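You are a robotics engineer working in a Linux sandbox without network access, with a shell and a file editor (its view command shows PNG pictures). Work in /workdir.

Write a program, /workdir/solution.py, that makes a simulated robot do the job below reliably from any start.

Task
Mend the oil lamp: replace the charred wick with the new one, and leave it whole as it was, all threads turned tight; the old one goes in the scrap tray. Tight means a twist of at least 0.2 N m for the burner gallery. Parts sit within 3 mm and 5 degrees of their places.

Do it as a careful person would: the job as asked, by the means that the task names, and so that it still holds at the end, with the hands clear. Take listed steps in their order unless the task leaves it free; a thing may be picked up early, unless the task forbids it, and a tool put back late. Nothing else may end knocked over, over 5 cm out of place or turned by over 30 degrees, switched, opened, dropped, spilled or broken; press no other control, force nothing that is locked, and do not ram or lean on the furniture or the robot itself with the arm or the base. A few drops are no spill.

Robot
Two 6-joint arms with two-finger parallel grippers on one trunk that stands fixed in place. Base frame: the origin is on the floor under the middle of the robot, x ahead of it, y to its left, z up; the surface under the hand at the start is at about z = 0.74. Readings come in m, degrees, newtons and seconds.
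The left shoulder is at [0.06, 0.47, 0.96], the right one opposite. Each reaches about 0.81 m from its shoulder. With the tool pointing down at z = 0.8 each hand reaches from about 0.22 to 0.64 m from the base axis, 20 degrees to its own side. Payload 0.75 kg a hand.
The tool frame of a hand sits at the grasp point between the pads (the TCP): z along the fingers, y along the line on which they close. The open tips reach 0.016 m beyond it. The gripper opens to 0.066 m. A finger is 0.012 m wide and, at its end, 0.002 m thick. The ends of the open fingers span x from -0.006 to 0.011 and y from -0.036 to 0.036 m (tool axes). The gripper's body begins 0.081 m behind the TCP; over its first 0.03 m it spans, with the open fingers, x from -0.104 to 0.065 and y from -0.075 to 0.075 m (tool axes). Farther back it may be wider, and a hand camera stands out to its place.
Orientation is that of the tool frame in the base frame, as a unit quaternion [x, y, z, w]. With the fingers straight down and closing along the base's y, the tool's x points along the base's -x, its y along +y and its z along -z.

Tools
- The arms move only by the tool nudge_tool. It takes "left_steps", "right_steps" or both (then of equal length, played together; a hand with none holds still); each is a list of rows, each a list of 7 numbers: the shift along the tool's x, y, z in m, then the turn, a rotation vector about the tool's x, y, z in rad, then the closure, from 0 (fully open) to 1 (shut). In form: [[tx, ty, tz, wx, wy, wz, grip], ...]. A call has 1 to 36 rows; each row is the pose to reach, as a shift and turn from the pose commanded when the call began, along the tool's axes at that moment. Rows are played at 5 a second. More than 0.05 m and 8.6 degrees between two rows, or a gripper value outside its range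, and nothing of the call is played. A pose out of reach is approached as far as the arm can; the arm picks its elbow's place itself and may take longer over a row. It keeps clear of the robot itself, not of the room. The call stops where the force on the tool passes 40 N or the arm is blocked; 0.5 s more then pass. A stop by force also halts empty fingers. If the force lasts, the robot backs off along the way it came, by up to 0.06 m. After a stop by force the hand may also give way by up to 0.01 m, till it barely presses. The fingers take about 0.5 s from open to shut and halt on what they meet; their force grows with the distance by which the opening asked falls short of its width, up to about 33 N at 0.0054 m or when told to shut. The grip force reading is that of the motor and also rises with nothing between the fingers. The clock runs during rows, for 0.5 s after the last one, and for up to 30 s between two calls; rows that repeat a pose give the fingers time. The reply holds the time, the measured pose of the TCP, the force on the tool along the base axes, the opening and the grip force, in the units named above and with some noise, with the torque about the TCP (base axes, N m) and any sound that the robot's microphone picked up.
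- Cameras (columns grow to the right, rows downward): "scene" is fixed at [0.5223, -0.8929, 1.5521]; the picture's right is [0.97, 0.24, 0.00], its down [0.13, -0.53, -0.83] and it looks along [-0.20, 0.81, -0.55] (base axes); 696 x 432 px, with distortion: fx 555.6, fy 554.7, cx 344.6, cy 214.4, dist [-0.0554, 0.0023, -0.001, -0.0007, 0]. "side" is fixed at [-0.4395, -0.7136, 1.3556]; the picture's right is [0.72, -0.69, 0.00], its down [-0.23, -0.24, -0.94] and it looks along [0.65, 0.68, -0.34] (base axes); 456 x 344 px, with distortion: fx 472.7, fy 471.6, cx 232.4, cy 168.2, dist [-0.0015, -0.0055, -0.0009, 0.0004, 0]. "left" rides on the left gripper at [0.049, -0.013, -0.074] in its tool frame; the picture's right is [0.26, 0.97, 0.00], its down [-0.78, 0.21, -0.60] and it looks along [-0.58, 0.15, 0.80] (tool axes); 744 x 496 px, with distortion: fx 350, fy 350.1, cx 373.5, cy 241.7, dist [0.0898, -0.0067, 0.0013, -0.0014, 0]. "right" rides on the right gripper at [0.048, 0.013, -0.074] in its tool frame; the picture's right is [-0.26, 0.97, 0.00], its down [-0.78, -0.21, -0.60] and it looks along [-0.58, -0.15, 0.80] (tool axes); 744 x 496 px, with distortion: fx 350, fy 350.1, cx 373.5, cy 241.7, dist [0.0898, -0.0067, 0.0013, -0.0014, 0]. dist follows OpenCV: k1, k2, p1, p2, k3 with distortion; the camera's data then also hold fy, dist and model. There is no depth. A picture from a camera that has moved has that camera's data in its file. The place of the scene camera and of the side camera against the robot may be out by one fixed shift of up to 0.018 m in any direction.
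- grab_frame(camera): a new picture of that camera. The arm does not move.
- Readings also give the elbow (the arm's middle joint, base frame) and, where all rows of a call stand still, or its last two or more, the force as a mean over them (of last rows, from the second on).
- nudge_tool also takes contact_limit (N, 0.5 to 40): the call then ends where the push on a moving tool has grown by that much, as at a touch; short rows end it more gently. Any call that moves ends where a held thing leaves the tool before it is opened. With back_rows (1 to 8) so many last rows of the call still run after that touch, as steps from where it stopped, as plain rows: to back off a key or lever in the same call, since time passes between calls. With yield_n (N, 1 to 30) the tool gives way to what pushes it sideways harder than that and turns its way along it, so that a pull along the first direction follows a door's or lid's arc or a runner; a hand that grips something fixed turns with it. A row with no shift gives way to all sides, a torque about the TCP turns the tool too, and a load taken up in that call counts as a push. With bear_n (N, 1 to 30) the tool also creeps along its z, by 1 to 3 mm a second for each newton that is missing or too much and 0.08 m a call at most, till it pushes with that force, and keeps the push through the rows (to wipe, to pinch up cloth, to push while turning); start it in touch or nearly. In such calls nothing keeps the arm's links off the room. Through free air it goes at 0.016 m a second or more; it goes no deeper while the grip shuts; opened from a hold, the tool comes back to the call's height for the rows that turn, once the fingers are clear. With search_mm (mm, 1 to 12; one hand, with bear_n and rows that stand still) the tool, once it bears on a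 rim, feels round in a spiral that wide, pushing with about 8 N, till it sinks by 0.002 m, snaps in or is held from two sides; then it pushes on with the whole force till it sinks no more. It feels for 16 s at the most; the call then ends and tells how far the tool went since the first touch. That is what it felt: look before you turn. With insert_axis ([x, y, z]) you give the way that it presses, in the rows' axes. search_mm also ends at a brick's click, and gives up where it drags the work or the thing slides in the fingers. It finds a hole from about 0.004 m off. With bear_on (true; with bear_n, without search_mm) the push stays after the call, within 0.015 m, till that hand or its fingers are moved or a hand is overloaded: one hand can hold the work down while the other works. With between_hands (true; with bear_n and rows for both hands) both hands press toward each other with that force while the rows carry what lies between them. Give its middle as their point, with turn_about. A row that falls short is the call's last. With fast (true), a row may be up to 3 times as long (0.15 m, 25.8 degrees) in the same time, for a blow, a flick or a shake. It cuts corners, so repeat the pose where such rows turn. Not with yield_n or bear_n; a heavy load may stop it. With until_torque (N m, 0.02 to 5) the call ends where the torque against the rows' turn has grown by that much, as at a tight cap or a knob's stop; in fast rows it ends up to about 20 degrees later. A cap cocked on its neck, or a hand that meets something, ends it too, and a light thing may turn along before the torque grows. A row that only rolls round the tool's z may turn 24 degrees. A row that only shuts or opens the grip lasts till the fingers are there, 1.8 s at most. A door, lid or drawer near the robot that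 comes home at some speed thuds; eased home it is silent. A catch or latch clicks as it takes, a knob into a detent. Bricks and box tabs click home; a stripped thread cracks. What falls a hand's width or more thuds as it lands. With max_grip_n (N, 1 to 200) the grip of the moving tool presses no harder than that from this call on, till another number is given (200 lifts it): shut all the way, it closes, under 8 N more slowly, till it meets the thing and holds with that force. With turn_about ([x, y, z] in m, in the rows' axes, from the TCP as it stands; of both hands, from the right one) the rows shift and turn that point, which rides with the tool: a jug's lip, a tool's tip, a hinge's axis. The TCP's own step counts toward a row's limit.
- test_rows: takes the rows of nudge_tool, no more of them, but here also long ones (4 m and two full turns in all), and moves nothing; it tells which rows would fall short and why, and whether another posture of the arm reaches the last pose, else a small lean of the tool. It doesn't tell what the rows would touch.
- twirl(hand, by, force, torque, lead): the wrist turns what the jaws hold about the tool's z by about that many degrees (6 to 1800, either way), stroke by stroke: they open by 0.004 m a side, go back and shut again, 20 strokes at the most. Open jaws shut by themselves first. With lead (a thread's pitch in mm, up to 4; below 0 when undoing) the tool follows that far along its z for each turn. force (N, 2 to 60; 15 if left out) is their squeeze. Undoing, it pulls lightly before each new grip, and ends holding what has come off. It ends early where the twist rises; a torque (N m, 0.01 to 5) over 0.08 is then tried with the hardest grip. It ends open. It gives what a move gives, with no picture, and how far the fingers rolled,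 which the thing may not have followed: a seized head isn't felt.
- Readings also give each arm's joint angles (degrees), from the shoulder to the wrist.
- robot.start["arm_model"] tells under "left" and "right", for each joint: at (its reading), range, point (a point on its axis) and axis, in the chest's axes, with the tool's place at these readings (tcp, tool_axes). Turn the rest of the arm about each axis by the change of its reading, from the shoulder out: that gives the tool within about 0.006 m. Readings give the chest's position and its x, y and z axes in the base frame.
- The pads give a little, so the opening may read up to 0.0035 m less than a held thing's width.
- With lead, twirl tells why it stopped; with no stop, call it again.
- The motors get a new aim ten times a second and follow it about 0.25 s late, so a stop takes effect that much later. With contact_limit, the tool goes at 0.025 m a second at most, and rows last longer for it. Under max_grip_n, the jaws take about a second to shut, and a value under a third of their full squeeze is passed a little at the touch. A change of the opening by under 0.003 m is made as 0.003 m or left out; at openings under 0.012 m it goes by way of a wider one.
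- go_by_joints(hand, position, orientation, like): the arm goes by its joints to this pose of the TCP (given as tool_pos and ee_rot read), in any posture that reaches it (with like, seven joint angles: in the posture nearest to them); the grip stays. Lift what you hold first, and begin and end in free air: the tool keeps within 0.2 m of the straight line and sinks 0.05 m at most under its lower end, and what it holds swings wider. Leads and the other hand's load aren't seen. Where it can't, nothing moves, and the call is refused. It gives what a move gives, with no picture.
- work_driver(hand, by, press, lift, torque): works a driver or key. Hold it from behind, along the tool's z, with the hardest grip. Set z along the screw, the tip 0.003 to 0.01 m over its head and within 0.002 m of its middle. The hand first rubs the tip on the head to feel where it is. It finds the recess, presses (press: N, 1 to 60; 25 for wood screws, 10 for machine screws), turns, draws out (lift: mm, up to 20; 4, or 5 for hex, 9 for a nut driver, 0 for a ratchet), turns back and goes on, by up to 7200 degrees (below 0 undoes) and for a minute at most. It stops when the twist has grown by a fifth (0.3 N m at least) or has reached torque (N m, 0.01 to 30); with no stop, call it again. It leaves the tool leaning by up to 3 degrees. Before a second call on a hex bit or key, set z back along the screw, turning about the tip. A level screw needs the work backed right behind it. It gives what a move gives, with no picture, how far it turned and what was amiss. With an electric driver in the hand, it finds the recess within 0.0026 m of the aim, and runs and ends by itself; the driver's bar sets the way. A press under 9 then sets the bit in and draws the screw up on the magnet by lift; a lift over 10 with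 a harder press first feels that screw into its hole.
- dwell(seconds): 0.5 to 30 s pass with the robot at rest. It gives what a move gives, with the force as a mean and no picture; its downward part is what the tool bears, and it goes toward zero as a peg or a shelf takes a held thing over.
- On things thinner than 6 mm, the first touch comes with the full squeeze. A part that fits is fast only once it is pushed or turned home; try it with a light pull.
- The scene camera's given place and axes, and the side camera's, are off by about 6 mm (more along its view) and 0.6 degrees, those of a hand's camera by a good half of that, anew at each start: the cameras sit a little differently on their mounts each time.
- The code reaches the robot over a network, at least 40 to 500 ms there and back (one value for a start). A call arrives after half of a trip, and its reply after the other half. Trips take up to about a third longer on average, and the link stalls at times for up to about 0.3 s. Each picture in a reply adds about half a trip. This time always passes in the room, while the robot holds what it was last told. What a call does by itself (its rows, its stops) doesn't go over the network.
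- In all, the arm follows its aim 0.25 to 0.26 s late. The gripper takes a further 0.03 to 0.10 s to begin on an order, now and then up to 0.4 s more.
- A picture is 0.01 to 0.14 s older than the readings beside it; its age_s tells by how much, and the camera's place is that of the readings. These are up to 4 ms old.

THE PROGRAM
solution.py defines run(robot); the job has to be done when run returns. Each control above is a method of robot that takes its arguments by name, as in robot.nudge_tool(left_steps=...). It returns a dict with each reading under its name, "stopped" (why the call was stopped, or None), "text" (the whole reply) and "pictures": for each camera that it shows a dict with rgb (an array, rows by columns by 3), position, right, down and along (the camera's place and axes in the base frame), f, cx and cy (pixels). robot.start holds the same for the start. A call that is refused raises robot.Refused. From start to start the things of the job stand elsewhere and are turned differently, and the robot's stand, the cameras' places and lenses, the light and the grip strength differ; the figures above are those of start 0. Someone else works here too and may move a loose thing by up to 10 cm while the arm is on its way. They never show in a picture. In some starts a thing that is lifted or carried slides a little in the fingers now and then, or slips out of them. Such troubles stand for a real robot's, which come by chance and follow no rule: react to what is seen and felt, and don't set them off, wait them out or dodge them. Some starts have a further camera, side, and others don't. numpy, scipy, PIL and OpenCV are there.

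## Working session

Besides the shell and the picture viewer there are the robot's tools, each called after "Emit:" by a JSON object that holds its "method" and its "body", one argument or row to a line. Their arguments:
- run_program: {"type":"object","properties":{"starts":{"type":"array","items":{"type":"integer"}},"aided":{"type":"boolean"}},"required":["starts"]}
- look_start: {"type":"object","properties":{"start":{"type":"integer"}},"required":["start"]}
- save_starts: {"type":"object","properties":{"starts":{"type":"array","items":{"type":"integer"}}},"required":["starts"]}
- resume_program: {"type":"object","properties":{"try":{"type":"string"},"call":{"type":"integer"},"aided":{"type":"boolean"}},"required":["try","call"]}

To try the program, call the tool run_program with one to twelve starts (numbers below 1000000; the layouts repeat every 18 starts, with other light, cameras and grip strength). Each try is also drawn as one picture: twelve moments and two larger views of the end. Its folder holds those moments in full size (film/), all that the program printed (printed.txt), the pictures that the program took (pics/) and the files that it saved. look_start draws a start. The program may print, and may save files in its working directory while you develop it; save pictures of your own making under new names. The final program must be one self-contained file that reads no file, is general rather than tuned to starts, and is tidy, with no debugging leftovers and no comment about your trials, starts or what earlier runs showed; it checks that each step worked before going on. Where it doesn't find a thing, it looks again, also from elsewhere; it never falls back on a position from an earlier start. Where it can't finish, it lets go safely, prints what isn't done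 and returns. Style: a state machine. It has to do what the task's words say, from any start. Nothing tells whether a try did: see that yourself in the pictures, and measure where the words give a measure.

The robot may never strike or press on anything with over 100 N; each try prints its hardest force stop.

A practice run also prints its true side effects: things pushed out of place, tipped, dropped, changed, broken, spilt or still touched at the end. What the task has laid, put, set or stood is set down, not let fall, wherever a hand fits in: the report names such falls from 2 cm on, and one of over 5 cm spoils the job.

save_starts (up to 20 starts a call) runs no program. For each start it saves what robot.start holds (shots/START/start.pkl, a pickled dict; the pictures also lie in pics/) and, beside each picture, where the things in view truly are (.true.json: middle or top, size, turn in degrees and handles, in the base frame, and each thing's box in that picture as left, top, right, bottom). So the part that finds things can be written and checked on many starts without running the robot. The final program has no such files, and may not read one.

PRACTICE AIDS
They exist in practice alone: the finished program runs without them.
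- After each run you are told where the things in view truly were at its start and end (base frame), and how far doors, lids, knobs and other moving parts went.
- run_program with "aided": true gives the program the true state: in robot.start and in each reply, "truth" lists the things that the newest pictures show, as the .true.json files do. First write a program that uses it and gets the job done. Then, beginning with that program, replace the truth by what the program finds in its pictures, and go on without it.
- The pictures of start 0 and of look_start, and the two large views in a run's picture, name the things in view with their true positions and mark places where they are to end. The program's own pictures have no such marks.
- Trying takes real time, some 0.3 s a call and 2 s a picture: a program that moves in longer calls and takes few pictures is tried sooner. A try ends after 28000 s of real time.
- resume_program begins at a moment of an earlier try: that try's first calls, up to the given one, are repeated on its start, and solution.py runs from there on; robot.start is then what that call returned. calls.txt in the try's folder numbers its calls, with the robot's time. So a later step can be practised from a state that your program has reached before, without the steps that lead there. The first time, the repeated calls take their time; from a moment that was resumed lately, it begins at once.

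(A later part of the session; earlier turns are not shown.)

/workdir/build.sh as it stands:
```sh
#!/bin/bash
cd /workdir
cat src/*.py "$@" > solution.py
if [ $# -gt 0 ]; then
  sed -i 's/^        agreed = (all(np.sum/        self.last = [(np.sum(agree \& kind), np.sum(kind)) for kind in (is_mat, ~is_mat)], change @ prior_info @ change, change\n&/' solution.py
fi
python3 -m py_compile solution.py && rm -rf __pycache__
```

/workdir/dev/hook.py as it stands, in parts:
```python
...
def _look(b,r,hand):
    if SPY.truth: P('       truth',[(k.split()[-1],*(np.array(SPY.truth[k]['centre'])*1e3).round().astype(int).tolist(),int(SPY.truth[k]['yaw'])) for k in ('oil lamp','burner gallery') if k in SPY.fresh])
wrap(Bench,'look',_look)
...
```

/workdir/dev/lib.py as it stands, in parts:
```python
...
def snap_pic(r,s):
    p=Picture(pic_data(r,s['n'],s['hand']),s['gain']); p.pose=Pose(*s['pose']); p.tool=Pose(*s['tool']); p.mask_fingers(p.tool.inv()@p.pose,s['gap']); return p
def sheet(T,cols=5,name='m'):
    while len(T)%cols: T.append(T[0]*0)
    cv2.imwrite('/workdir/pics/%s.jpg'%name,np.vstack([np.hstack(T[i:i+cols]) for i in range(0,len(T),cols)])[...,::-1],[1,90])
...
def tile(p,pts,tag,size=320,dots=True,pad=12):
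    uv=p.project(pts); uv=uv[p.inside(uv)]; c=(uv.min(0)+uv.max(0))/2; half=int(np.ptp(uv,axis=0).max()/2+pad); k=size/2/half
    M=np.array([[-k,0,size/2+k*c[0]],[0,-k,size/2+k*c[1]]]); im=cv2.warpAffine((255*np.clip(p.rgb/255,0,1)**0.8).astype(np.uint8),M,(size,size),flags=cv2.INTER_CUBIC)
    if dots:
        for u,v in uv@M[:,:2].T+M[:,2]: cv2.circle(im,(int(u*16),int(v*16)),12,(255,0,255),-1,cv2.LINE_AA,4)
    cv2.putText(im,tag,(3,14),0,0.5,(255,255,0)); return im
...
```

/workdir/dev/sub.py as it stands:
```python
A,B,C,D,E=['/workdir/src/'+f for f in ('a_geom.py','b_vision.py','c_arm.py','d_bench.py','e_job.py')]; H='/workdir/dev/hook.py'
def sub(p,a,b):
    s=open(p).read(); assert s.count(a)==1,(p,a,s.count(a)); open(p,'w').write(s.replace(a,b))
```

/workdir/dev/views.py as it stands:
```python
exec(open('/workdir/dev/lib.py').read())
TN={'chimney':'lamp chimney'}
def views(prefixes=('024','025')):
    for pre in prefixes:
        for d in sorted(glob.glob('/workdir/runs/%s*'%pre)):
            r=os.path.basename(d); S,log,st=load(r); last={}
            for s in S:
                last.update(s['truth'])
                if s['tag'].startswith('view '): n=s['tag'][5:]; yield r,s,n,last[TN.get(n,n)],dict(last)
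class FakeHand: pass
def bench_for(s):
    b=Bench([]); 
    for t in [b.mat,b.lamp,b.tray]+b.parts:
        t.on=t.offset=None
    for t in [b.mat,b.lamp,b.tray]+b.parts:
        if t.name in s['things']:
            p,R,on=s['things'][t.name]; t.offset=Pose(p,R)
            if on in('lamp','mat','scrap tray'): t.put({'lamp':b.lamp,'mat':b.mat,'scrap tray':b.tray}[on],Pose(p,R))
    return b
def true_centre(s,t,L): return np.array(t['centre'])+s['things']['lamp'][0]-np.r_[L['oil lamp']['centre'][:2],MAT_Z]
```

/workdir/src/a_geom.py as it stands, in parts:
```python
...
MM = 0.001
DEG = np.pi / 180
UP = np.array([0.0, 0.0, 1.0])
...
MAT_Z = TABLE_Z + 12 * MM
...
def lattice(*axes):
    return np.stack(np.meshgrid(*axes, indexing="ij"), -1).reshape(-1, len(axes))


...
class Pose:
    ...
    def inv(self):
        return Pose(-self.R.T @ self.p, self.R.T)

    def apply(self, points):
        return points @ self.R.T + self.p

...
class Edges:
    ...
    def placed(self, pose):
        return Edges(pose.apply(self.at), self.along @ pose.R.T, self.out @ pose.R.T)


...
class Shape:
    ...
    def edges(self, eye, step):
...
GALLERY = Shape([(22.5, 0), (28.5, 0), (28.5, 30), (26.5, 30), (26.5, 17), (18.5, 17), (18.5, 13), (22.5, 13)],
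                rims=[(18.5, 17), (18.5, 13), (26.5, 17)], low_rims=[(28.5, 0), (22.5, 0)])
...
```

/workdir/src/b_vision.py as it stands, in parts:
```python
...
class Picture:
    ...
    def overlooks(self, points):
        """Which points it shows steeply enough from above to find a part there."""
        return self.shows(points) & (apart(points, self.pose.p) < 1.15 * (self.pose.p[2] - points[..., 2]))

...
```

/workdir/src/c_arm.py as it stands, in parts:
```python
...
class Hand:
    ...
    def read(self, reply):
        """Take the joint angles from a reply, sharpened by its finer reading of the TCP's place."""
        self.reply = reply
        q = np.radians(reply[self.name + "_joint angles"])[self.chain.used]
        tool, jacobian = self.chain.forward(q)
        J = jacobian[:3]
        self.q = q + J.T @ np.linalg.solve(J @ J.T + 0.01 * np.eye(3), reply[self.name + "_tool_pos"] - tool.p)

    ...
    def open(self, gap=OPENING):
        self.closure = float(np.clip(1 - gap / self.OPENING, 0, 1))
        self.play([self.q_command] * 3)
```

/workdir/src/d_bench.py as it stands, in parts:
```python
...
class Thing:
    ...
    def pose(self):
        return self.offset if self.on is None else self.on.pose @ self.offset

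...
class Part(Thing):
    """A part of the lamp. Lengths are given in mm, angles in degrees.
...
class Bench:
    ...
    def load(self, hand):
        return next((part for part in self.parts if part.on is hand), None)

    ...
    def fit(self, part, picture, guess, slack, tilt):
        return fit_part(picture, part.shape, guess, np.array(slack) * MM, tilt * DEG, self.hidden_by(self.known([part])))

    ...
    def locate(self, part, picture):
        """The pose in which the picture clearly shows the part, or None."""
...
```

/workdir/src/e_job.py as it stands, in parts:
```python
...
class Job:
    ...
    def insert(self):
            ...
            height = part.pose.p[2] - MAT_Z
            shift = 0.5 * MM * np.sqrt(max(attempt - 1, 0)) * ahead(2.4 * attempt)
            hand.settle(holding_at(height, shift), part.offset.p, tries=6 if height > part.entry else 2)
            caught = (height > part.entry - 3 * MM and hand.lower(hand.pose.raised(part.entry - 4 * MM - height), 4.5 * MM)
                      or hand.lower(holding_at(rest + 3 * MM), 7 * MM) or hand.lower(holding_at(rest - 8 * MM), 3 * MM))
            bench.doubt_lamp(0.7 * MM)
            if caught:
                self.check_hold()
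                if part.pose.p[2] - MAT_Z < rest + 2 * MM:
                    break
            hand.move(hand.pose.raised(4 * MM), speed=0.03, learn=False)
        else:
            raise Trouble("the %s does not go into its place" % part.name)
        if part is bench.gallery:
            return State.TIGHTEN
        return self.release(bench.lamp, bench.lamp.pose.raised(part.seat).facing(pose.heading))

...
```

```bash
cd /workdir && cat > /tmp/e.py <<'E'
exec(open('/workdir/dev/sub.py').read())
sub(E,'''                if part.pose.p[2] - MAT_Z < rest + 2 * MM:
''','''                if part.pose.p[2] - MAT_Z < rest + min(2 + attempt, 6) * MM:    # the fingertips may be what bears
''')
E
python3 /tmp/e.py; grep -E "locate|WHERE|DROPPED" runs/038_start105/log.txt | sed 's/  */ /g' | cut -c1-200 | head -12
cat > /tmp/v.py <<'E'
exec(open('/workdir/dev/views.py').read())
r='038_start105'; S,log,st=load(r)
print(GALLERY.lying/DEG)
Part.falls=property(lambda s:[s.shape.lying,np.pi])
T=[]
ss=[s for s in S if s['tag'].startswith('search burner')]
for s in ss[:14]:
    p=snap_pic(r,s); b=bench_for(s); b.gallery.on=None; t=s['truth'].get('burner gallery')
    if not t: continue
    c=np.array(t['centre']); 
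    if not p.overlooks(c): continue
    t0=time.time(); pose=b.locate(b.gallery,p)
    print(s['n'],c,t['tilt'],pose and (pose.apply(UP*0.015)*1e3,pose.tilt/DEG,b.fit(b.gallery,p,pose,(1,1,1),1)[1]),time.time()-t0)
    T.append(tile(p,GALLERY.edges(pose.inv().apply(p.pose.p),0.002).placed(pose).at if pose else c+lattice([-.03,.03],[-.03,.03],[-.03,.03]),str(s['n']),dots=bool(pose)))
sheet(T,5)
E
python3 /tmp/v.py
```

```text
 14 35 locate new wick best q 1.00 mid [360.82 -23.84 771.99] tilt 0 true [359.00 -21.00 772.00] 0
 95 215 DROPPED burner gallery foot at [ -5.82 62.10 196.43]
 96 215 WHERE [('new wick', 359, -21, 772, 0), ('wick tube', 361, 123, 862, 0), ('flame spreader', 360, 124, 882, 0), ('lamp chimney', 331, 246, 822, 0), ('burner gallery', 444, 183, 781, 89), ('charr
102 225 locate burner gallery best q 0.43 None true [444.00 183.00 781.00] 89
104 229 locate burner gallery best q 0.55 None true [444.00 183.00 781.00] 89
106 233 locate burner gallery best q 0.38 None true [444.00 183.00 781.00] 89
108 239 locate burner gallery best q 0.00 None true [444.00 183.00 781.00] 89
110 243 locate burner gallery best q 0.30 None true [444.00 183.00 781.00] 89
112 249 locate burner gallery best q 0.47 None true [444.00 183.00 781.00] 89
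114 255 locate burner gallery best q 0.00 None true [444.00 183.00 781.00] 89
116 261 locate burner gallery best q 0.33 None true [444.00 183.00 781.00] 89
118 269 locate burner gallery best q 0.31 None true [444.00 183.00 781.00] 89
90.00000000000043
102 [ 0.44  0.18  0.78] 89 (array([ 440.83,  180.59,  780.89]), np.float64(88.8507556796646), 0.8095238095238095) 2.7116575241088867
104 [ 0.44  0.18  0.78] 89 (array([ 399.68,  183.75,  780.53]), np.float64(89.62648255178367), 0.7619047619047619) 2.718759298324585
106 [ 0.44  0.18  0.78] 89 (array([518.95, -28.53, 768.38]), np.float64(91.93619952210294), 0.6875) 2.4520576000213623
110 [ 0.44  0.18  0.78] 89 (array([ 331.96,  427.42,  781.22]), np.float64(105.59301148763572), 1.0) 2.280106544494629
112 [ 0.44  0.18  0.78] 89 None 2.4785971641540527
128 [ 0.44  0.18  0.78] 89 (array([ 505.92,  100.54,  768.54]), np.float64(91.36664885220318), 0.6578947368421053) 2.9021105766296387
```

View /workdir/pics/m.jpg

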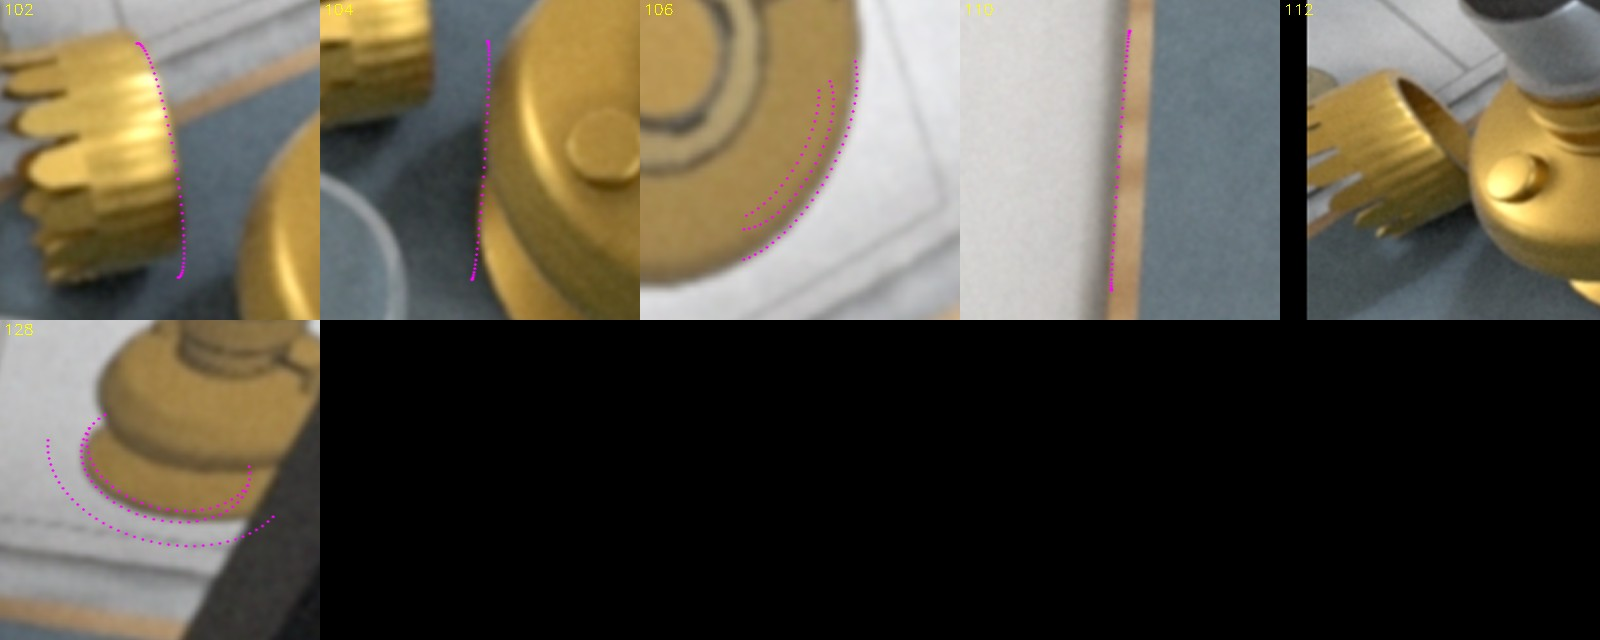

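```bash
cd /workdir && ./build.sh dev/hook.py && grep -n "self.last" solution.py | head -2
```

```text
1120:        self.last = [(np.sum(agree & kind), np.sum(kind)) for kind in (is_mat, ~is_mat)], change @ prior_info @ change, change
```

Emit:
{"method": "run_program", "body": {
  "starts": [109,110,111,112,113,114,115,116,117,118,119,120],
  "aided": true
}}

```text
start 109: the program ran to its end; ended at 852 s after 396 calls; force stops 0; side effects: none; picture: runs/039_start109/film.png
truly, at the start (base frame, m): new wick middle [0.387, -0.025, 0.772], turned -8.0 degrees; wick tube middle [0.36, 0.125, 0.862], turned -90.0 degrees; flame spreader middle [0.36, 0.125, 0.882], turned -90.0 degrees; lamp chimney middle [0.36, 0.125, 0.926], turned -90.0 degrees; burner gallery middle [0.36, 0.125, 0.856], turned -90.0 degrees; charred wick middle [0.36, 0.125, 0.864], turned -90.0 degrees; lamp scrap top [0.39, -0.125, 0.756], turned -90.0 degrees; oil lamp middle [0.36, 0.125, 0.816], turned -90.0 degrees; parts board middle [0.32, 0.125, 0.746], turned -90.0 degrees; scrap tray middle [0.39, -0.125, 0.761], turned -90.0 degrees; leaflet middle [0.589, 0.104, 0.873], turned -88.0 degrees
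truly, at the end (base frame, m): new wick middle [0.357, 0.128, 0.864], turned 4.0 degrees; wick tube middle [0.357, 0.129, 0.862], turned -92.0 degrees; flame spreader middle [0.357, 0.128, 0.882], turned -89.0 degrees; lamp chimney middle [0.356, 0.128, 0.926], turned -91.0 degrees; burner gallery middle [0.356, 0.128, 0.856], turned 9.0 degrees; charred wick middle [0.392, -0.128, 0.776], turned -106.0 degrees; lamp scrap top [0.39, -0.125, 0.756], turned -90.0 degrees; oil lamp middle [0.356, 0.128, 0.816], turned -94.0 degrees; parts board middle [0.32, 0.125, 0.746], turned -90.0 degrees; scrap tray middle [0.39, -0.125, 0.761], turned -90.0 degrees
grasp: the burner gallery is not where it was
calls 396 time 851.4 cpu 37

start 110: the program ran to its end; ended at 767 s after 382 calls; force stops 0; side effects: none; picture: runs/039_start110/film.png
truly, at the start (base frame, m): new wick middle [0.287, -0.009, 0.772], turned -116.0 degrees; wick tube middle [0.36, 0.125, 0.862], turned -90.0 degrees; flame spreader middle [0.36, 0.125, 0.882], turned -90.0 degrees; lamp chimney middle [0.36, 0.125, 0.926], turned -90.0 degrees; burner gallery middle [0.36, 0.125, 0.856], turned -90.0 degrees; charred wick middle [0.36, 0.125, 0.864], turned -90.0 degrees; lamp scrap top [0.39, -0.125, 0.756], turned -90.0 degrees; oil lamp middle [0.36, 0.125, 0.816], turned -90.0 degrees; scrap tray middle [0.39, -0.125, 0.761], turned -90.0 degrees; parts board middle [0.32, 0.125, 0.746], turned -90.0 degrees; leaflet middle [0.595, 0.06, 0.873], turned -89.0 degrees
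truly, at the end (base frame, m): new wick middle [0.357, 0.124, 0.864], turned -103.0 degrees; wick tube middle [0.356, 0.124, 0.862], turned -92.0 degrees; flame spreader middle [0.357, 0.124, 0.882], turned -91.0 degrees; lamp chimney middle [0.357, 0.123, 0.926], turned -91.0 degrees; burner gallery middle [0.357, 0.124, 0.856], turned 30.0 degrees; charred wick middle [0.396, -0.125, 0.776], turned -150.0 degrees; lamp scrap top [0.39, -0.124, 0.756], turned -90.0 degrees; oil lamp middle [0.357, 0.124, 0.816], turned -92.0 degrees; scrap tray middle [0.39, -0.124, 0.761], turned -90.0 degrees; parts board middle [0.32, 0.125, 0.746], turned -90.0 degrees
calls 382 time 767.1 cpu 46

start 111: the program ran to its end; ended at 719 s after 391 calls; force stops 0; side effects: none; picture: runs/039_start111/film.png
truly, at the start (base frame, m): new wick middle [0.318, 0.002, 0.772], turned 93.0 degrees; wick tube middle [0.36, 0.125, 0.862], turned -90.0 degrees; flame spreader middle [0.36, 0.125, 0.882], turned -90.0 degrees; lamp chimney middle [0.36, 0.125, 0.926], turned -90.0 degrees; burner gallery middle [0.36, 0.125, 0.856], turned -90.0 degrees; charred wick middle [0.36, 0.125, 0.864], turned -90.0 degrees; lamp scrap top [0.355, -0.096, 0.756], turned 178.0 degrees; scrap tray middle [0.355, -0.096, 0.761], turned 178.0 degrees; oil lamp middle [0.36, 0.125, 0.816], turned -90.0 degrees; parts board middle [0.32, 0.125, 0.746], turned -90.0 degrees; leaflet middle [0.597, 0.102, 0.873], turned -88.0 degrees
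truly, at the end (base frame, m): new wick middle [0.359, 0.129, 0.864], turned 107.0 degrees; wick tube middle [0.358, 0.129, 0.862], turned -89.0 degrees; flame spreader middle [0.359, 0.129, 0.882], turned -89.0 degrees; lamp chimney middle [0.358, 0.129, 0.926], turned -91.0 degrees; burner gallery middle [0.358, 0.128, 0.856], turned 32.0 degrees; charred wick middle [0.357, -0.094, 0.776], turned -102.0 degrees; lamp scrap top [0.355, -0.096, 0.756], turned 178.0 degrees; oil lamp middle [0.358, 0.128, 0.816], turned -90.0 degrees; parts board middle [0.32, 0.125, 0.746], turned -90.0 degrees
calls 391 time 718.5 cpu 35

start 112: the program ran to its end; ended at 707 s after 386 calls; force stops 0; side effects: none; picture: runs/039_start112/film.png
truly, at the start (base frame, m): new wick middle [0.392, 0.012, 0.772], turned -46.0 degrees; wick tube middle [0.46, 0.125, 0.862], turned -90.0 degrees; flame spreader middle [0.46, 0.125, 0.882], turned -90.0 degrees; lamp chimney middle [0.46, 0.125, 0.926], turned -90.0 degrees; burner gallery middle [0.46, 0.125, 0.856], turned -90.0 degrees; charred wick middle [0.46, 0.125, 0.864], turned -90.0 degrees; lamp scrap top [0.409, -0.086, 0.756], turned -171.0 degrees; scrap tray middle [0.409, -0.086, 0.761], turned -171.0 degrees; oil lamp middle [0.46, 0.125, 0.816], turned -90.0 degrees; parts board middle [0.42, 0.125, 0.746], turned -90.0 degrees
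truly, at the end (base frame, m): new wick middle [0.458, 0.125, 0.864], turned -19.0 degrees; wick tube middle [0.458, 0.125, 0.862], turned -91.0 degrees; flame spreader middle [0.458, 0.125, 0.882], turned -94.0 degrees; lamp chimney middle [0.458, 0.125, 0.926], turned -88.0 degrees; burner gallery middle [0.458, 0.125, 0.856], turned 25.0 degrees; charred wick middle [0.414, -0.088, 0.776], turned -139.0 degrees; lamp scrap top [0.409, -0.086, 0.756], turned -171.0 degrees; oil lamp middle [0.458, 0.125, 0.816], turned -91.0 degrees
calls 386 time 706.5 cpu 44

start 113: the program ran to its end; ended at 860 s after 398 calls; force stops 0; side effects: none; picture: runs/039_start113/film.png
truly, at the start (base frame, m): new wick middle [0.338, 0.0, 0.772], turned -61.0 degrees; wick tube middle [0.36, 0.125, 0.862], turned -90.0 degrees; flame spreader middle [0.36, 0.125, 0.882], turned -90.0 degrees; lamp chimney middle [0.36, 0.125, 0.926], turned -90.0 degrees; burner gallery middle [0.36, 0.125, 0.856], turned -90.0 degrees; charred wick middle [0.36, 0.125, 0.864], turned -90.0 degrees; lamp scrap top [0.39, -0.125, 0.756], turned -90.0 degrees; scrap tray middle [0.39, -0.125, 0.761], turned -90.0 degrees; oil lamp middle [0.36, 0.125, 0.816], turned -90.0 degrees; parts board middle [0.32, 0.125, 0.746], turned -90.0 degrees; leaflet middle [0.593, 0.027, 0.873], turned -92.0 degrees
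truly, at the end (base frame, m): new wick middle [0.357, 0.125, 0.864], turned -53.0 degrees; wick tube middle [0.356, 0.125, 0.862], turned -91.0 degrees; flame spreader middle [0.357, 0.125, 0.882], turned -91.0 degrees; lamp chimney middle [0.358, 0.125, 0.926], turned -90.0 degrees; burner gallery middle [0.357, 0.125, 0.856], turned 50.0 degrees; charred wick middle [0.391, -0.123, 0.776], turned -117.0 degrees; lamp scrap top [0.39, -0.125, 0.756], turned -90.0 degrees; oil lamp middle [0.357, 0.125, 0.816], turned -92.0 degrees; parts board middle [0.32, 0.125, 0.746], turned -90.0 degrees; scrap tray middle [0.39, -0.125, 0.761], turned -90.0 degrees
calls 398 time 859.7 cpu 37

start 114: the program ran to its end; ended at 823 s after 423 calls; force stops 0; side effects: none; picture: runs/039_start114/film.png
truly, at the start (base frame, m): new wick middle [0.333, -0.087, 0.772], turned -158.0 degrees; wick tube middle [0.41, 0.025, 0.862], turned -90.0 degrees; flame spreader middle [0.41, 0.025, 0.882], turned -90.0 degrees; lamp chimney middle [0.41, 0.025, 0.926], turned -90.0 degrees; burner gallery middle [0.41, 0.025, 0.856], turned -90.0 degrees; charred wick middle [0.41, 0.025, 0.864], turned -90.0 degrees; lamp scrap top [0.347, -0.216, 0.756], turned -18.0 degrees; oil lamp middle [0.41, 0.025, 0.816], turned -90.0 degrees; scrap tray middle [0.347, -0.216, 0.761], turned -18.0 degrees; parts board middle [0.37, 0.025, 0.746], turned -90.0 degrees
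truly, at the end (base frame, m): new wick middle [0.409, 0.027, 0.864], turned -157.0 degrees; wick tube middle [0.409, 0.026, 0.862], turned -88.0 degrees; flame spreader middle [0.41, 0.027, 0.882], turned -165.0 degrees; lamp chimney middle [0.41, 0.026, 0.926], turned -90.0 degrees; burner gallery middle [0.409, 0.026, 0.856], turned 36.0 degrees; charred wick middle [0.351, -0.213, 0.776], turned -87.0 degrees; lamp scrap top [0.347, -0.216, 0.756], turned -18.0 degrees; scrap tray middle [0.347, -0.216, 0.761], turned -18.0 degrees
calls 423 time 823.3 cpu 50

start 115: the program ran to its end; ended at 684 s after 400 calls; force stops 0; side effects: none; picture: runs/039_start115/film.png
truly, at the start (base frame, m): new wick middle [0.395, 0.001, 0.772], turned 20.0 degrees; wick tube middle [0.36, 0.125, 0.862], turned -90.0 degrees; flame spreader middle [0.36, 0.125, 0.882], turned -90.0 degrees; lamp chimney middle [0.36, 0.125, 0.926], turned -90.0 degrees; burner gallery middle [0.36, 0.125, 0.856], turned -90.0 degrees; charred wick middle [0.36, 0.125, 0.864], turned -90.0 degrees; lamp scrap top [0.39, -0.125, 0.756], turned -90.0 degrees; oil lamp middle [0.36, 0.125, 0.816], turned -90.0 degrees; scrap tray middle [0.39, -0.125, 0.761], turned -90.0 degrees; parts board middle [0.32, 0.125, 0.746], turned -90.0 degrees; leaflet middle [0.595, 0.1, 0.873], turned -88.0 degrees
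truly, at the end (base frame, m): new wick middle [0.358, 0.124, 0.864], turned 21.0 degrees; wick tube middle [0.358, 0.123, 0.862], turned -92.0 degrees; flame spreader middle [0.358, 0.124, 0.882], turned -92.0 degrees; lamp chimney middle [0.358, 0.124, 0.926], turned -91.0 degrees; burner gallery middle [0.357, 0.124, 0.856], turned 45.0 degrees; charred wick middle [0.389, -0.123, 0.776], turned -102.0 degrees; lamp scrap top [0.39, -0.125, 0.756], turned -90.0 degrees; oil lamp middle [0.357, 0.124, 0.816], turned -93.0 degrees; scrap tray middle [0.39, -0.125, 0.761], turned -90.0 degrees; parts board middle [0.32, 0.125, 0.746], turned -90.0 degrees
calls 400 time 683.5 cpu 33

start 116: the program ran to its end; ended at 718 s after 400 calls; force stops 0; side effects: none; picture: runs/039_start116/film.png
truly, at the start (base frame, m): new wick middle [0.36, 0.025, 0.772], turned -90.0 degrees; wick tube middle [0.41, 0.175, 0.862], turned -90.0 degrees; flame spreader middle [0.41, 0.175, 0.882], turned -90.0 degrees; lamp chimney middle [0.41, 0.175, 0.926], turned -90.0 degrees; burner gallery middle [0.41, 0.175, 0.856], turned -90.0 degrees; charred wick middle [0.41, 0.175, 0.864], turned -90.0 degrees; lamp scrap top [0.44, -0.075, 0.756], turned -90.0 degrees; oil lamp middle [0.41, 0.175, 0.816], turned -90.0 degrees; scrap tray middle [0.44, -0.075, 0.761], turned -90.0 degrees; parts board middle [0.37, 0.175, 0.746], turned -90.0 degrees; leaflet middle [0.647, 0.093, 0.873], turned -91.0 degrees
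truly, at the end (base frame, m): new wick middle [0.408, 0.176, 0.864], turned -78.0 degrees; wick tube middle [0.408, 0.176, 0.862], turned -93.0 degrees; flame spreader middle [0.407, 0.176, 0.882], turned -95.0 degrees; lamp chimney middle [0.408, 0.176, 0.926], turned -88.0 degrees; burner gallery middle [0.408, 0.176, 0.856], turned 23.0 degrees; charred wick middle [0.442, -0.072, 0.776], turned -134.0 degrees; lamp scrap top [0.44, -0.075, 0.756], turned -90.0 degrees; oil lamp middle [0.408, 0.176, 0.816], turned -92.0 degrees; parts board middle [0.37, 0.175, 0.746], turned -90.0 degrees
calls 400 time 717.8 cpu 38

start 117: the program ran to its end; ended at 695 s after 402 calls; force stops 0; side effects: none; picture: runs/039_start117/film.png
truly, at the start (base frame, m): new wick middle [0.304, 0.014, 0.772], turned 165.0 degrees; wick tube middle [0.36, 0.125, 0.862], turned -90.0 degrees; flame spreader middle [0.36, 0.125, 0.882], turned -90.0 degrees; lamp chimney middle [0.36, 0.125, 0.926], turned -90.0 degrees; burner gallery middle [0.36, 0.125, 0.856], turned -90.0 degrees; charred wick middle [0.36, 0.125, 0.864], turned -90.0 degrees; lamp scrap top [0.355, -0.108, 0.756], turned -43.0 degrees; oil lamp middle [0.36, 0.125, 0.816], turned -90.0 degrees; scrap tray middle [0.355, -0.108, 0.761], turned -43.0 degrees; parts board middle [0.32, 0.125, 0.746], turned -90.0 degrees; leaflet middle [0.593, 0.09, 0.873], turned -91.0 degrees
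truly, at the end (base frame, m): new wick middle [0.359, 0.123, 0.864], turned 175.0 degrees; wick tube middle [0.359, 0.124, 0.862], turned -87.0 degrees; flame spreader middle [0.359, 0.123, 0.882], turned -102.0 degrees; lamp chimney middle [0.359, 0.123, 0.926], turned -91.0 degrees; burner gallery middle [0.359, 0.123, 0.856], turned 36.0 degrees; charred wick middle [0.357, -0.112, 0.776], turned -102.0 degrees; lamp scrap top [0.355, -0.109, 0.756], turned -43.0 degrees; oil lamp middle [0.359, 0.123, 0.816], turned -93.0 degrees; parts board middle [0.32, 0.125, 0.746], turned -90.0 degrees; scrap tray middle [0.355, -0.109, 0.761], turned -43.0 degrees
calls 402 time 694.8 cpu 36

start 118: the program ran to its end; ended at 738 s after 399 calls; force stops 0; side effects: none; picture: runs/039_start118/film.png
truly, at the start (base frame, m): new wick middle [0.281, 0.016, 0.772], turned 125.0 degrees; wick tube middle [0.36, 0.125, 0.862], turned -90.0 degrees; flame spreader middle [0.36, 0.125, 0.882], turned -90.0 degrees; lamp chimney middle [0.36, 0.125, 0.926], turned -90.0 degrees; burner gallery middle [0.36, 0.125, 0.856], turned -90.0 degrees; charred wick middle [0.36, 0.125, 0.864], turned -90.0 degrees; lamp scrap top [0.39, -0.125, 0.756], turned -90.0 degrees; oil lamp middle [0.36, 0.125, 0.816], turned -90.0 degrees; scrap tray middle [0.39, -0.125, 0.761], turned -90.0 degrees; parts board middle [0.32, 0.125, 0.746], turned -90.0 degrees; leaflet middle [0.585, 0.063, 0.873], turned -89.0 degrees
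truly, at the end (base frame, m): new wick middle [0.359, 0.125, 0.864], turned 139.0 degrees; wick tube middle [0.359, 0.125, 0.862], turned -89.0 degrees; flame spreader middle [0.358, 0.125, 0.882], turned -69.0 degrees; lamp chimney middle [0.358, 0.124, 0.926], turned -91.0 degrees; burner gallery middle [0.358, 0.125, 0.856], turned 29.0 degrees; charred wick middle [0.389, -0.125, 0.776], turned -117.0 degrees; lamp scrap top [0.39, -0.125, 0.756], turned -90.0 degrees; oil lamp middle [0.358, 0.125, 0.816], turned -93.0 degrees; parts board middle [0.32, 0.125, 0.746], turned -90.0 degrees; scrap tray middle [0.39, -0.125, 0.761], turned -90.0 degrees
calls 399 time 737.9 cpu 42

start 119: the program ran to its end; ended at 729 s after 405 calls; force stops 0; side effects: none; picture: runs/039_start119/film.png
truly, at the start (base frame, m): new wick middle [0.337, 0.012, 0.772], turned -130.0 degrees; wick tube middle [0.41, 0.125, 0.862], turned -90.0 degrees; flame spreader middle [0.41, 0.125, 0.882], turned -90.0 degrees; lamp chimney middle [0.41, 0.125, 0.926], turned -90.0 degrees; burner gallery middle [0.41, 0.125, 0.856], turned -90.0 degrees; charred wick middle [0.41, 0.125, 0.864], turned -90.0 degrees; lamp scrap top [0.356, -0.104, 0.756], turned 65.0 degrees; scrap tray middle [0.356, -0.104, 0.761], turned 65.0 degrees; oil lamp middle [0.41, 0.125, 0.816], turned -90.0 degrees; parts board middle [0.37, 0.125, 0.746], turned -90.0 degrees; leaflet middle [0.647, 0.099, 0.873], turned -93.0 degrees
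truly, at the end (base frame, m): new wick middle [0.408, 0.126, 0.864], turned -116.0 degrees; wick tube middle [0.408, 0.126, 0.862], turned -89.0 degrees; flame spreader middle [0.409, 0.126, 0.882], turned -89.0 degrees; lamp chimney middle [0.409, 0.126, 0.926], turned -90.0 degrees; burner gallery middle [0.409, 0.126, 0.856], turned 34.0 degrees; charred wick middle [0.358, -0.106, 0.776], turned -112.0 degrees; lamp scrap top [0.356, -0.104, 0.756], turned 65.0 degrees; oil lamp middle [0.409, 0.126, 0.816], turned -90.0 degrees; parts board middle [0.37, 0.125, 0.746], turned -90.0 degrees
calls 405 time 729.2 cpu 40

start 120: the program ran to its end; ended at 729 s after 395 calls; force stops 0; side effects: none; picture: runs/039_start120/film.png
truly, at the start (base frame, m): new wick middle [0.289, -0.011, 0.772], turned -152.0 degrees; wick tube middle [0.36, 0.125, 0.862], turned -90.0 degrees; flame spreader middle [0.36, 0.125, 0.882], turned -90.0 degrees; lamp chimney middle [0.36, 0.125, 0.926], turned -90.0 degrees; burner gallery middle [0.36, 0.125, 0.856], turned -90.0 degrees; charred wick middle [0.36, 0.125, 0.864], turned -90.0 degrees; lamp scrap top [0.39, -0.125, 0.756], turned -90.0 degrees; oil lamp middle [0.36, 0.125, 0.816], turned -90.0 degrees; scrap tray middle [0.39, -0.125, 0.761], turned -90.0 degrees; parts board middle [0.32, 0.125, 0.746], turned -90.0 degrees; leaflet middle [0.589, 0.136, 0.873], turned -92.0 degrees
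truly, at the end (base frame, m): new wick middle [0.359, 0.125, 0.864], turned -137.0 degrees; wick tube middle [0.358, 0.125, 0.862], turned -90.0 degrees; flame spreader middle [0.359, 0.125, 0.882], turned -89.0 degrees; lamp chimney middle [0.359, 0.125, 0.926], turned -92.0 degrees; burner gallery middle [0.359, 0.125, 0.856], turned 32.0 degrees; charred wick middle [0.387, -0.125, 0.776], turned -115.0 degrees; lamp scrap top [0.39, -0.125, 0.756], turned -90.0 degrees; oil lamp middle [0.359, 0.125, 0.816], turned -90.0 degrees; scrap tray middle [0.39, -0.125, 0.761], turned -90.0 degrees; parts board middle [0.32, 0.125, 0.746], turned -90.0 degrees
calls 395 time 728.7 cpu 46
```

```bash
cd /workdir && python3 dev/stats.py 039 q; grep -B8 -A14 '!!' runs/039_start109/log.txt | grep -v "truth\| go z" | sed 's/  */ /g' | cut -c1-220
```

```text
039_start109 wick:4 tube:4 spre:4 gall:3 T0.40>[0.05, -0.03] chim:4 Fmax 14 badcal 4 trouble 1
039_start110 wick:4 tube:4 spre:4 gall:3 T0.42>[0.1, 0.03] chim:4 Fmax 17 badcal 0 trouble 0
039_start111 wick:4 tube:4 spre:4 gall:3 T0.39>[0.08, 0.02] chim:4 Fmax 18 badcal 0 trouble 0
039_start112 wick:6 tube:4 spre:4 gall:3 T0.36>[0.1, -0.01] chim:4 Fmax 16 badcal 0 trouble 0
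039_start113 wick:4 tube:4 spre:6 gall:3 T0.36>[0.01, -0.02] chim:4 Fmax 18 badcal 2 trouble 0
039_start114 wick:4 tube:4 spre:8 gall:3 T0.37>[0.01, 0.0] chim:4 Fmax 18 badcal 0 trouble 0
039_start115 wick:4 tube:4 spre:4 gall:3 T0.38>[0.02, -0.03] chim:4 Fmax 18 badcal 0 trouble 0
039_start116 wick:6 tube:4 spre:4 gall:3 T0.37>[0.15, -0.02] chim:4 Fmax 16 badcal 0 trouble 0
039_start117 wick:4 tube:4 spre:8 gall:3 T0.36>[0.01, 0.01] chim:4 Fmax 20 badcal 0 trouble 0
039_start118 wick:4 tube:4 spre:4 gall:5 T0.39>[0.03, 0.03] chim:4 Fmax 19 badcal 0 trouble 0
039_start119 wick:4 tube:4 spre:6 gall:3 T0.38>[0.0, -0.03] chim:4 Fmax 20 badcal 0 trouble 0
039_start120 wick:4 tube:4 spre:4 gall:3 T0.41>[0.02, -0.02] chim:4 Fmax 17 badcal 0 trouble 0
('grasp', 'burner gallery') [0.1, 0.76, 0.77, 0.79, 0.79, 0.79] n 25
('grasp', 'charred wick') [0.59, 0.62, 0.62, 0.62, 0.63, 0.63] n 12
('grasp', 'chimney') [0.72, 0.74, 0.74, 0.75, 0.76, 0.78] n 24
('grasp', 'flame spreader') [0.8, 0.8, 0.82, 0.82, 0.83, 0.84] n 24
('grasp', 'new wick') [0.73, 0.75, 0.78, 0.79, 0.79, 0.79] n 12
('grasp', 'wick tube') [0.8, 0.81, 0.82, 0.83, 0.84, 0.85] n 24
('insert', 'chimney') [0.73, 0.74, 0.75, 0.76, 0.77, 0.77] n 12
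('insert', 'flame spreader') [0.9, 0.91, 0.92, 0.94, 0.94, 0.94] n 12
('insert', 'new wick') [0.64, 0.69, 0.72, 0.73, 0.74, 0.75] n 12
('insert', 'wick tube') [0.75, 0.8, 0.81, 0.82, 0.84, 0.85] n 12
('set_down', 'burner gallery') [0.78, 0.79, 0.79, 0.8, 0.8, 0.8] n 12
('set_down', 'charred wick') [0.65, 0.67, 0.67, 0.68, 0.68, 0.68] n 12
('set_down', 'chimney') [0.83, 0.84, 0.85, 0.86, 0.86, 0.88] n 12
('set_down', 'flame spreader') [0.86, 0.89, 0.9, 0.91, 0.91, 0.91] n 12
('set_down', 'wick tube') [0.88, 0.9, 0.9, 0.92, 0.92, 0.92] n 12
('tighten', 'burner gallery') [0.75, 0.76, 0.79, 0.8, 0.82, 0.82] n 12
283 603 == choose left lean 0 -> lamp
283 603 == grasp burner gallery left lean 0 -> lamp
285 610 cal ok mat 108/108 lamp 66/99 sur 0 dlamp [-0.03 0.08] local [-0.02 0.01 -0.02] lamp-mat [40.13 1.54] n 1 err 
285 610 fit burner gallery q 0.10 d [ 0.48 -3.10 0.01] axis [-0.01 0.00] rel lamp [-26.69 233.62 -0.08] err [-47.69 -36.38 -0.08] tilt 0
285 610 locate burner gallery best q 0.39 None true [381.00 396.00 768.00] 0
285 610 spot burner gallery False False
285 610 !! Trouble('the burner gallery is not where it was')
286 610 WHERE [('new wick', 360, 127, 864, 0), ('wick tube', 360, 127, 862, 0), ('flame spreader', 360, 127, 882, 0), ('lamp chimney', 331, 245, 822, 0), ('burner gallery', 381, 396, 768, 0), ('charred wick', 393, -129, 
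286 610 == recover burner gallery left lean 0 -> lamp
290 618 == search burner gallery left lean 0 -> lamp
292 622 cal ok mat 118/118 lamp 0/0 sur 1 dlamp [-0.11 -0.11] local [-0.01 -0.19 -0.05] lamp-mat [40.14 1.41] n 1 err 
292 622 locate burner gallery best q 0.73 mid [372.69 399.40 766.98] tilt 0 true [381.00 396.00 768.00] 0
292 622 spot burner gallery True [372.69 399.40 751.98]
292 622 == choose left lean 0 -> lamp
292 622 == grasp burner gallery left lean 0 -> lamp
294 627 cal ok mat 56/56 lamp 0/0 sur 0 dlamp [-0.01 -0.01] local [ 0.04 -0.01 0.03] lamp-mat [40.14 1.41] n 1 err 
```

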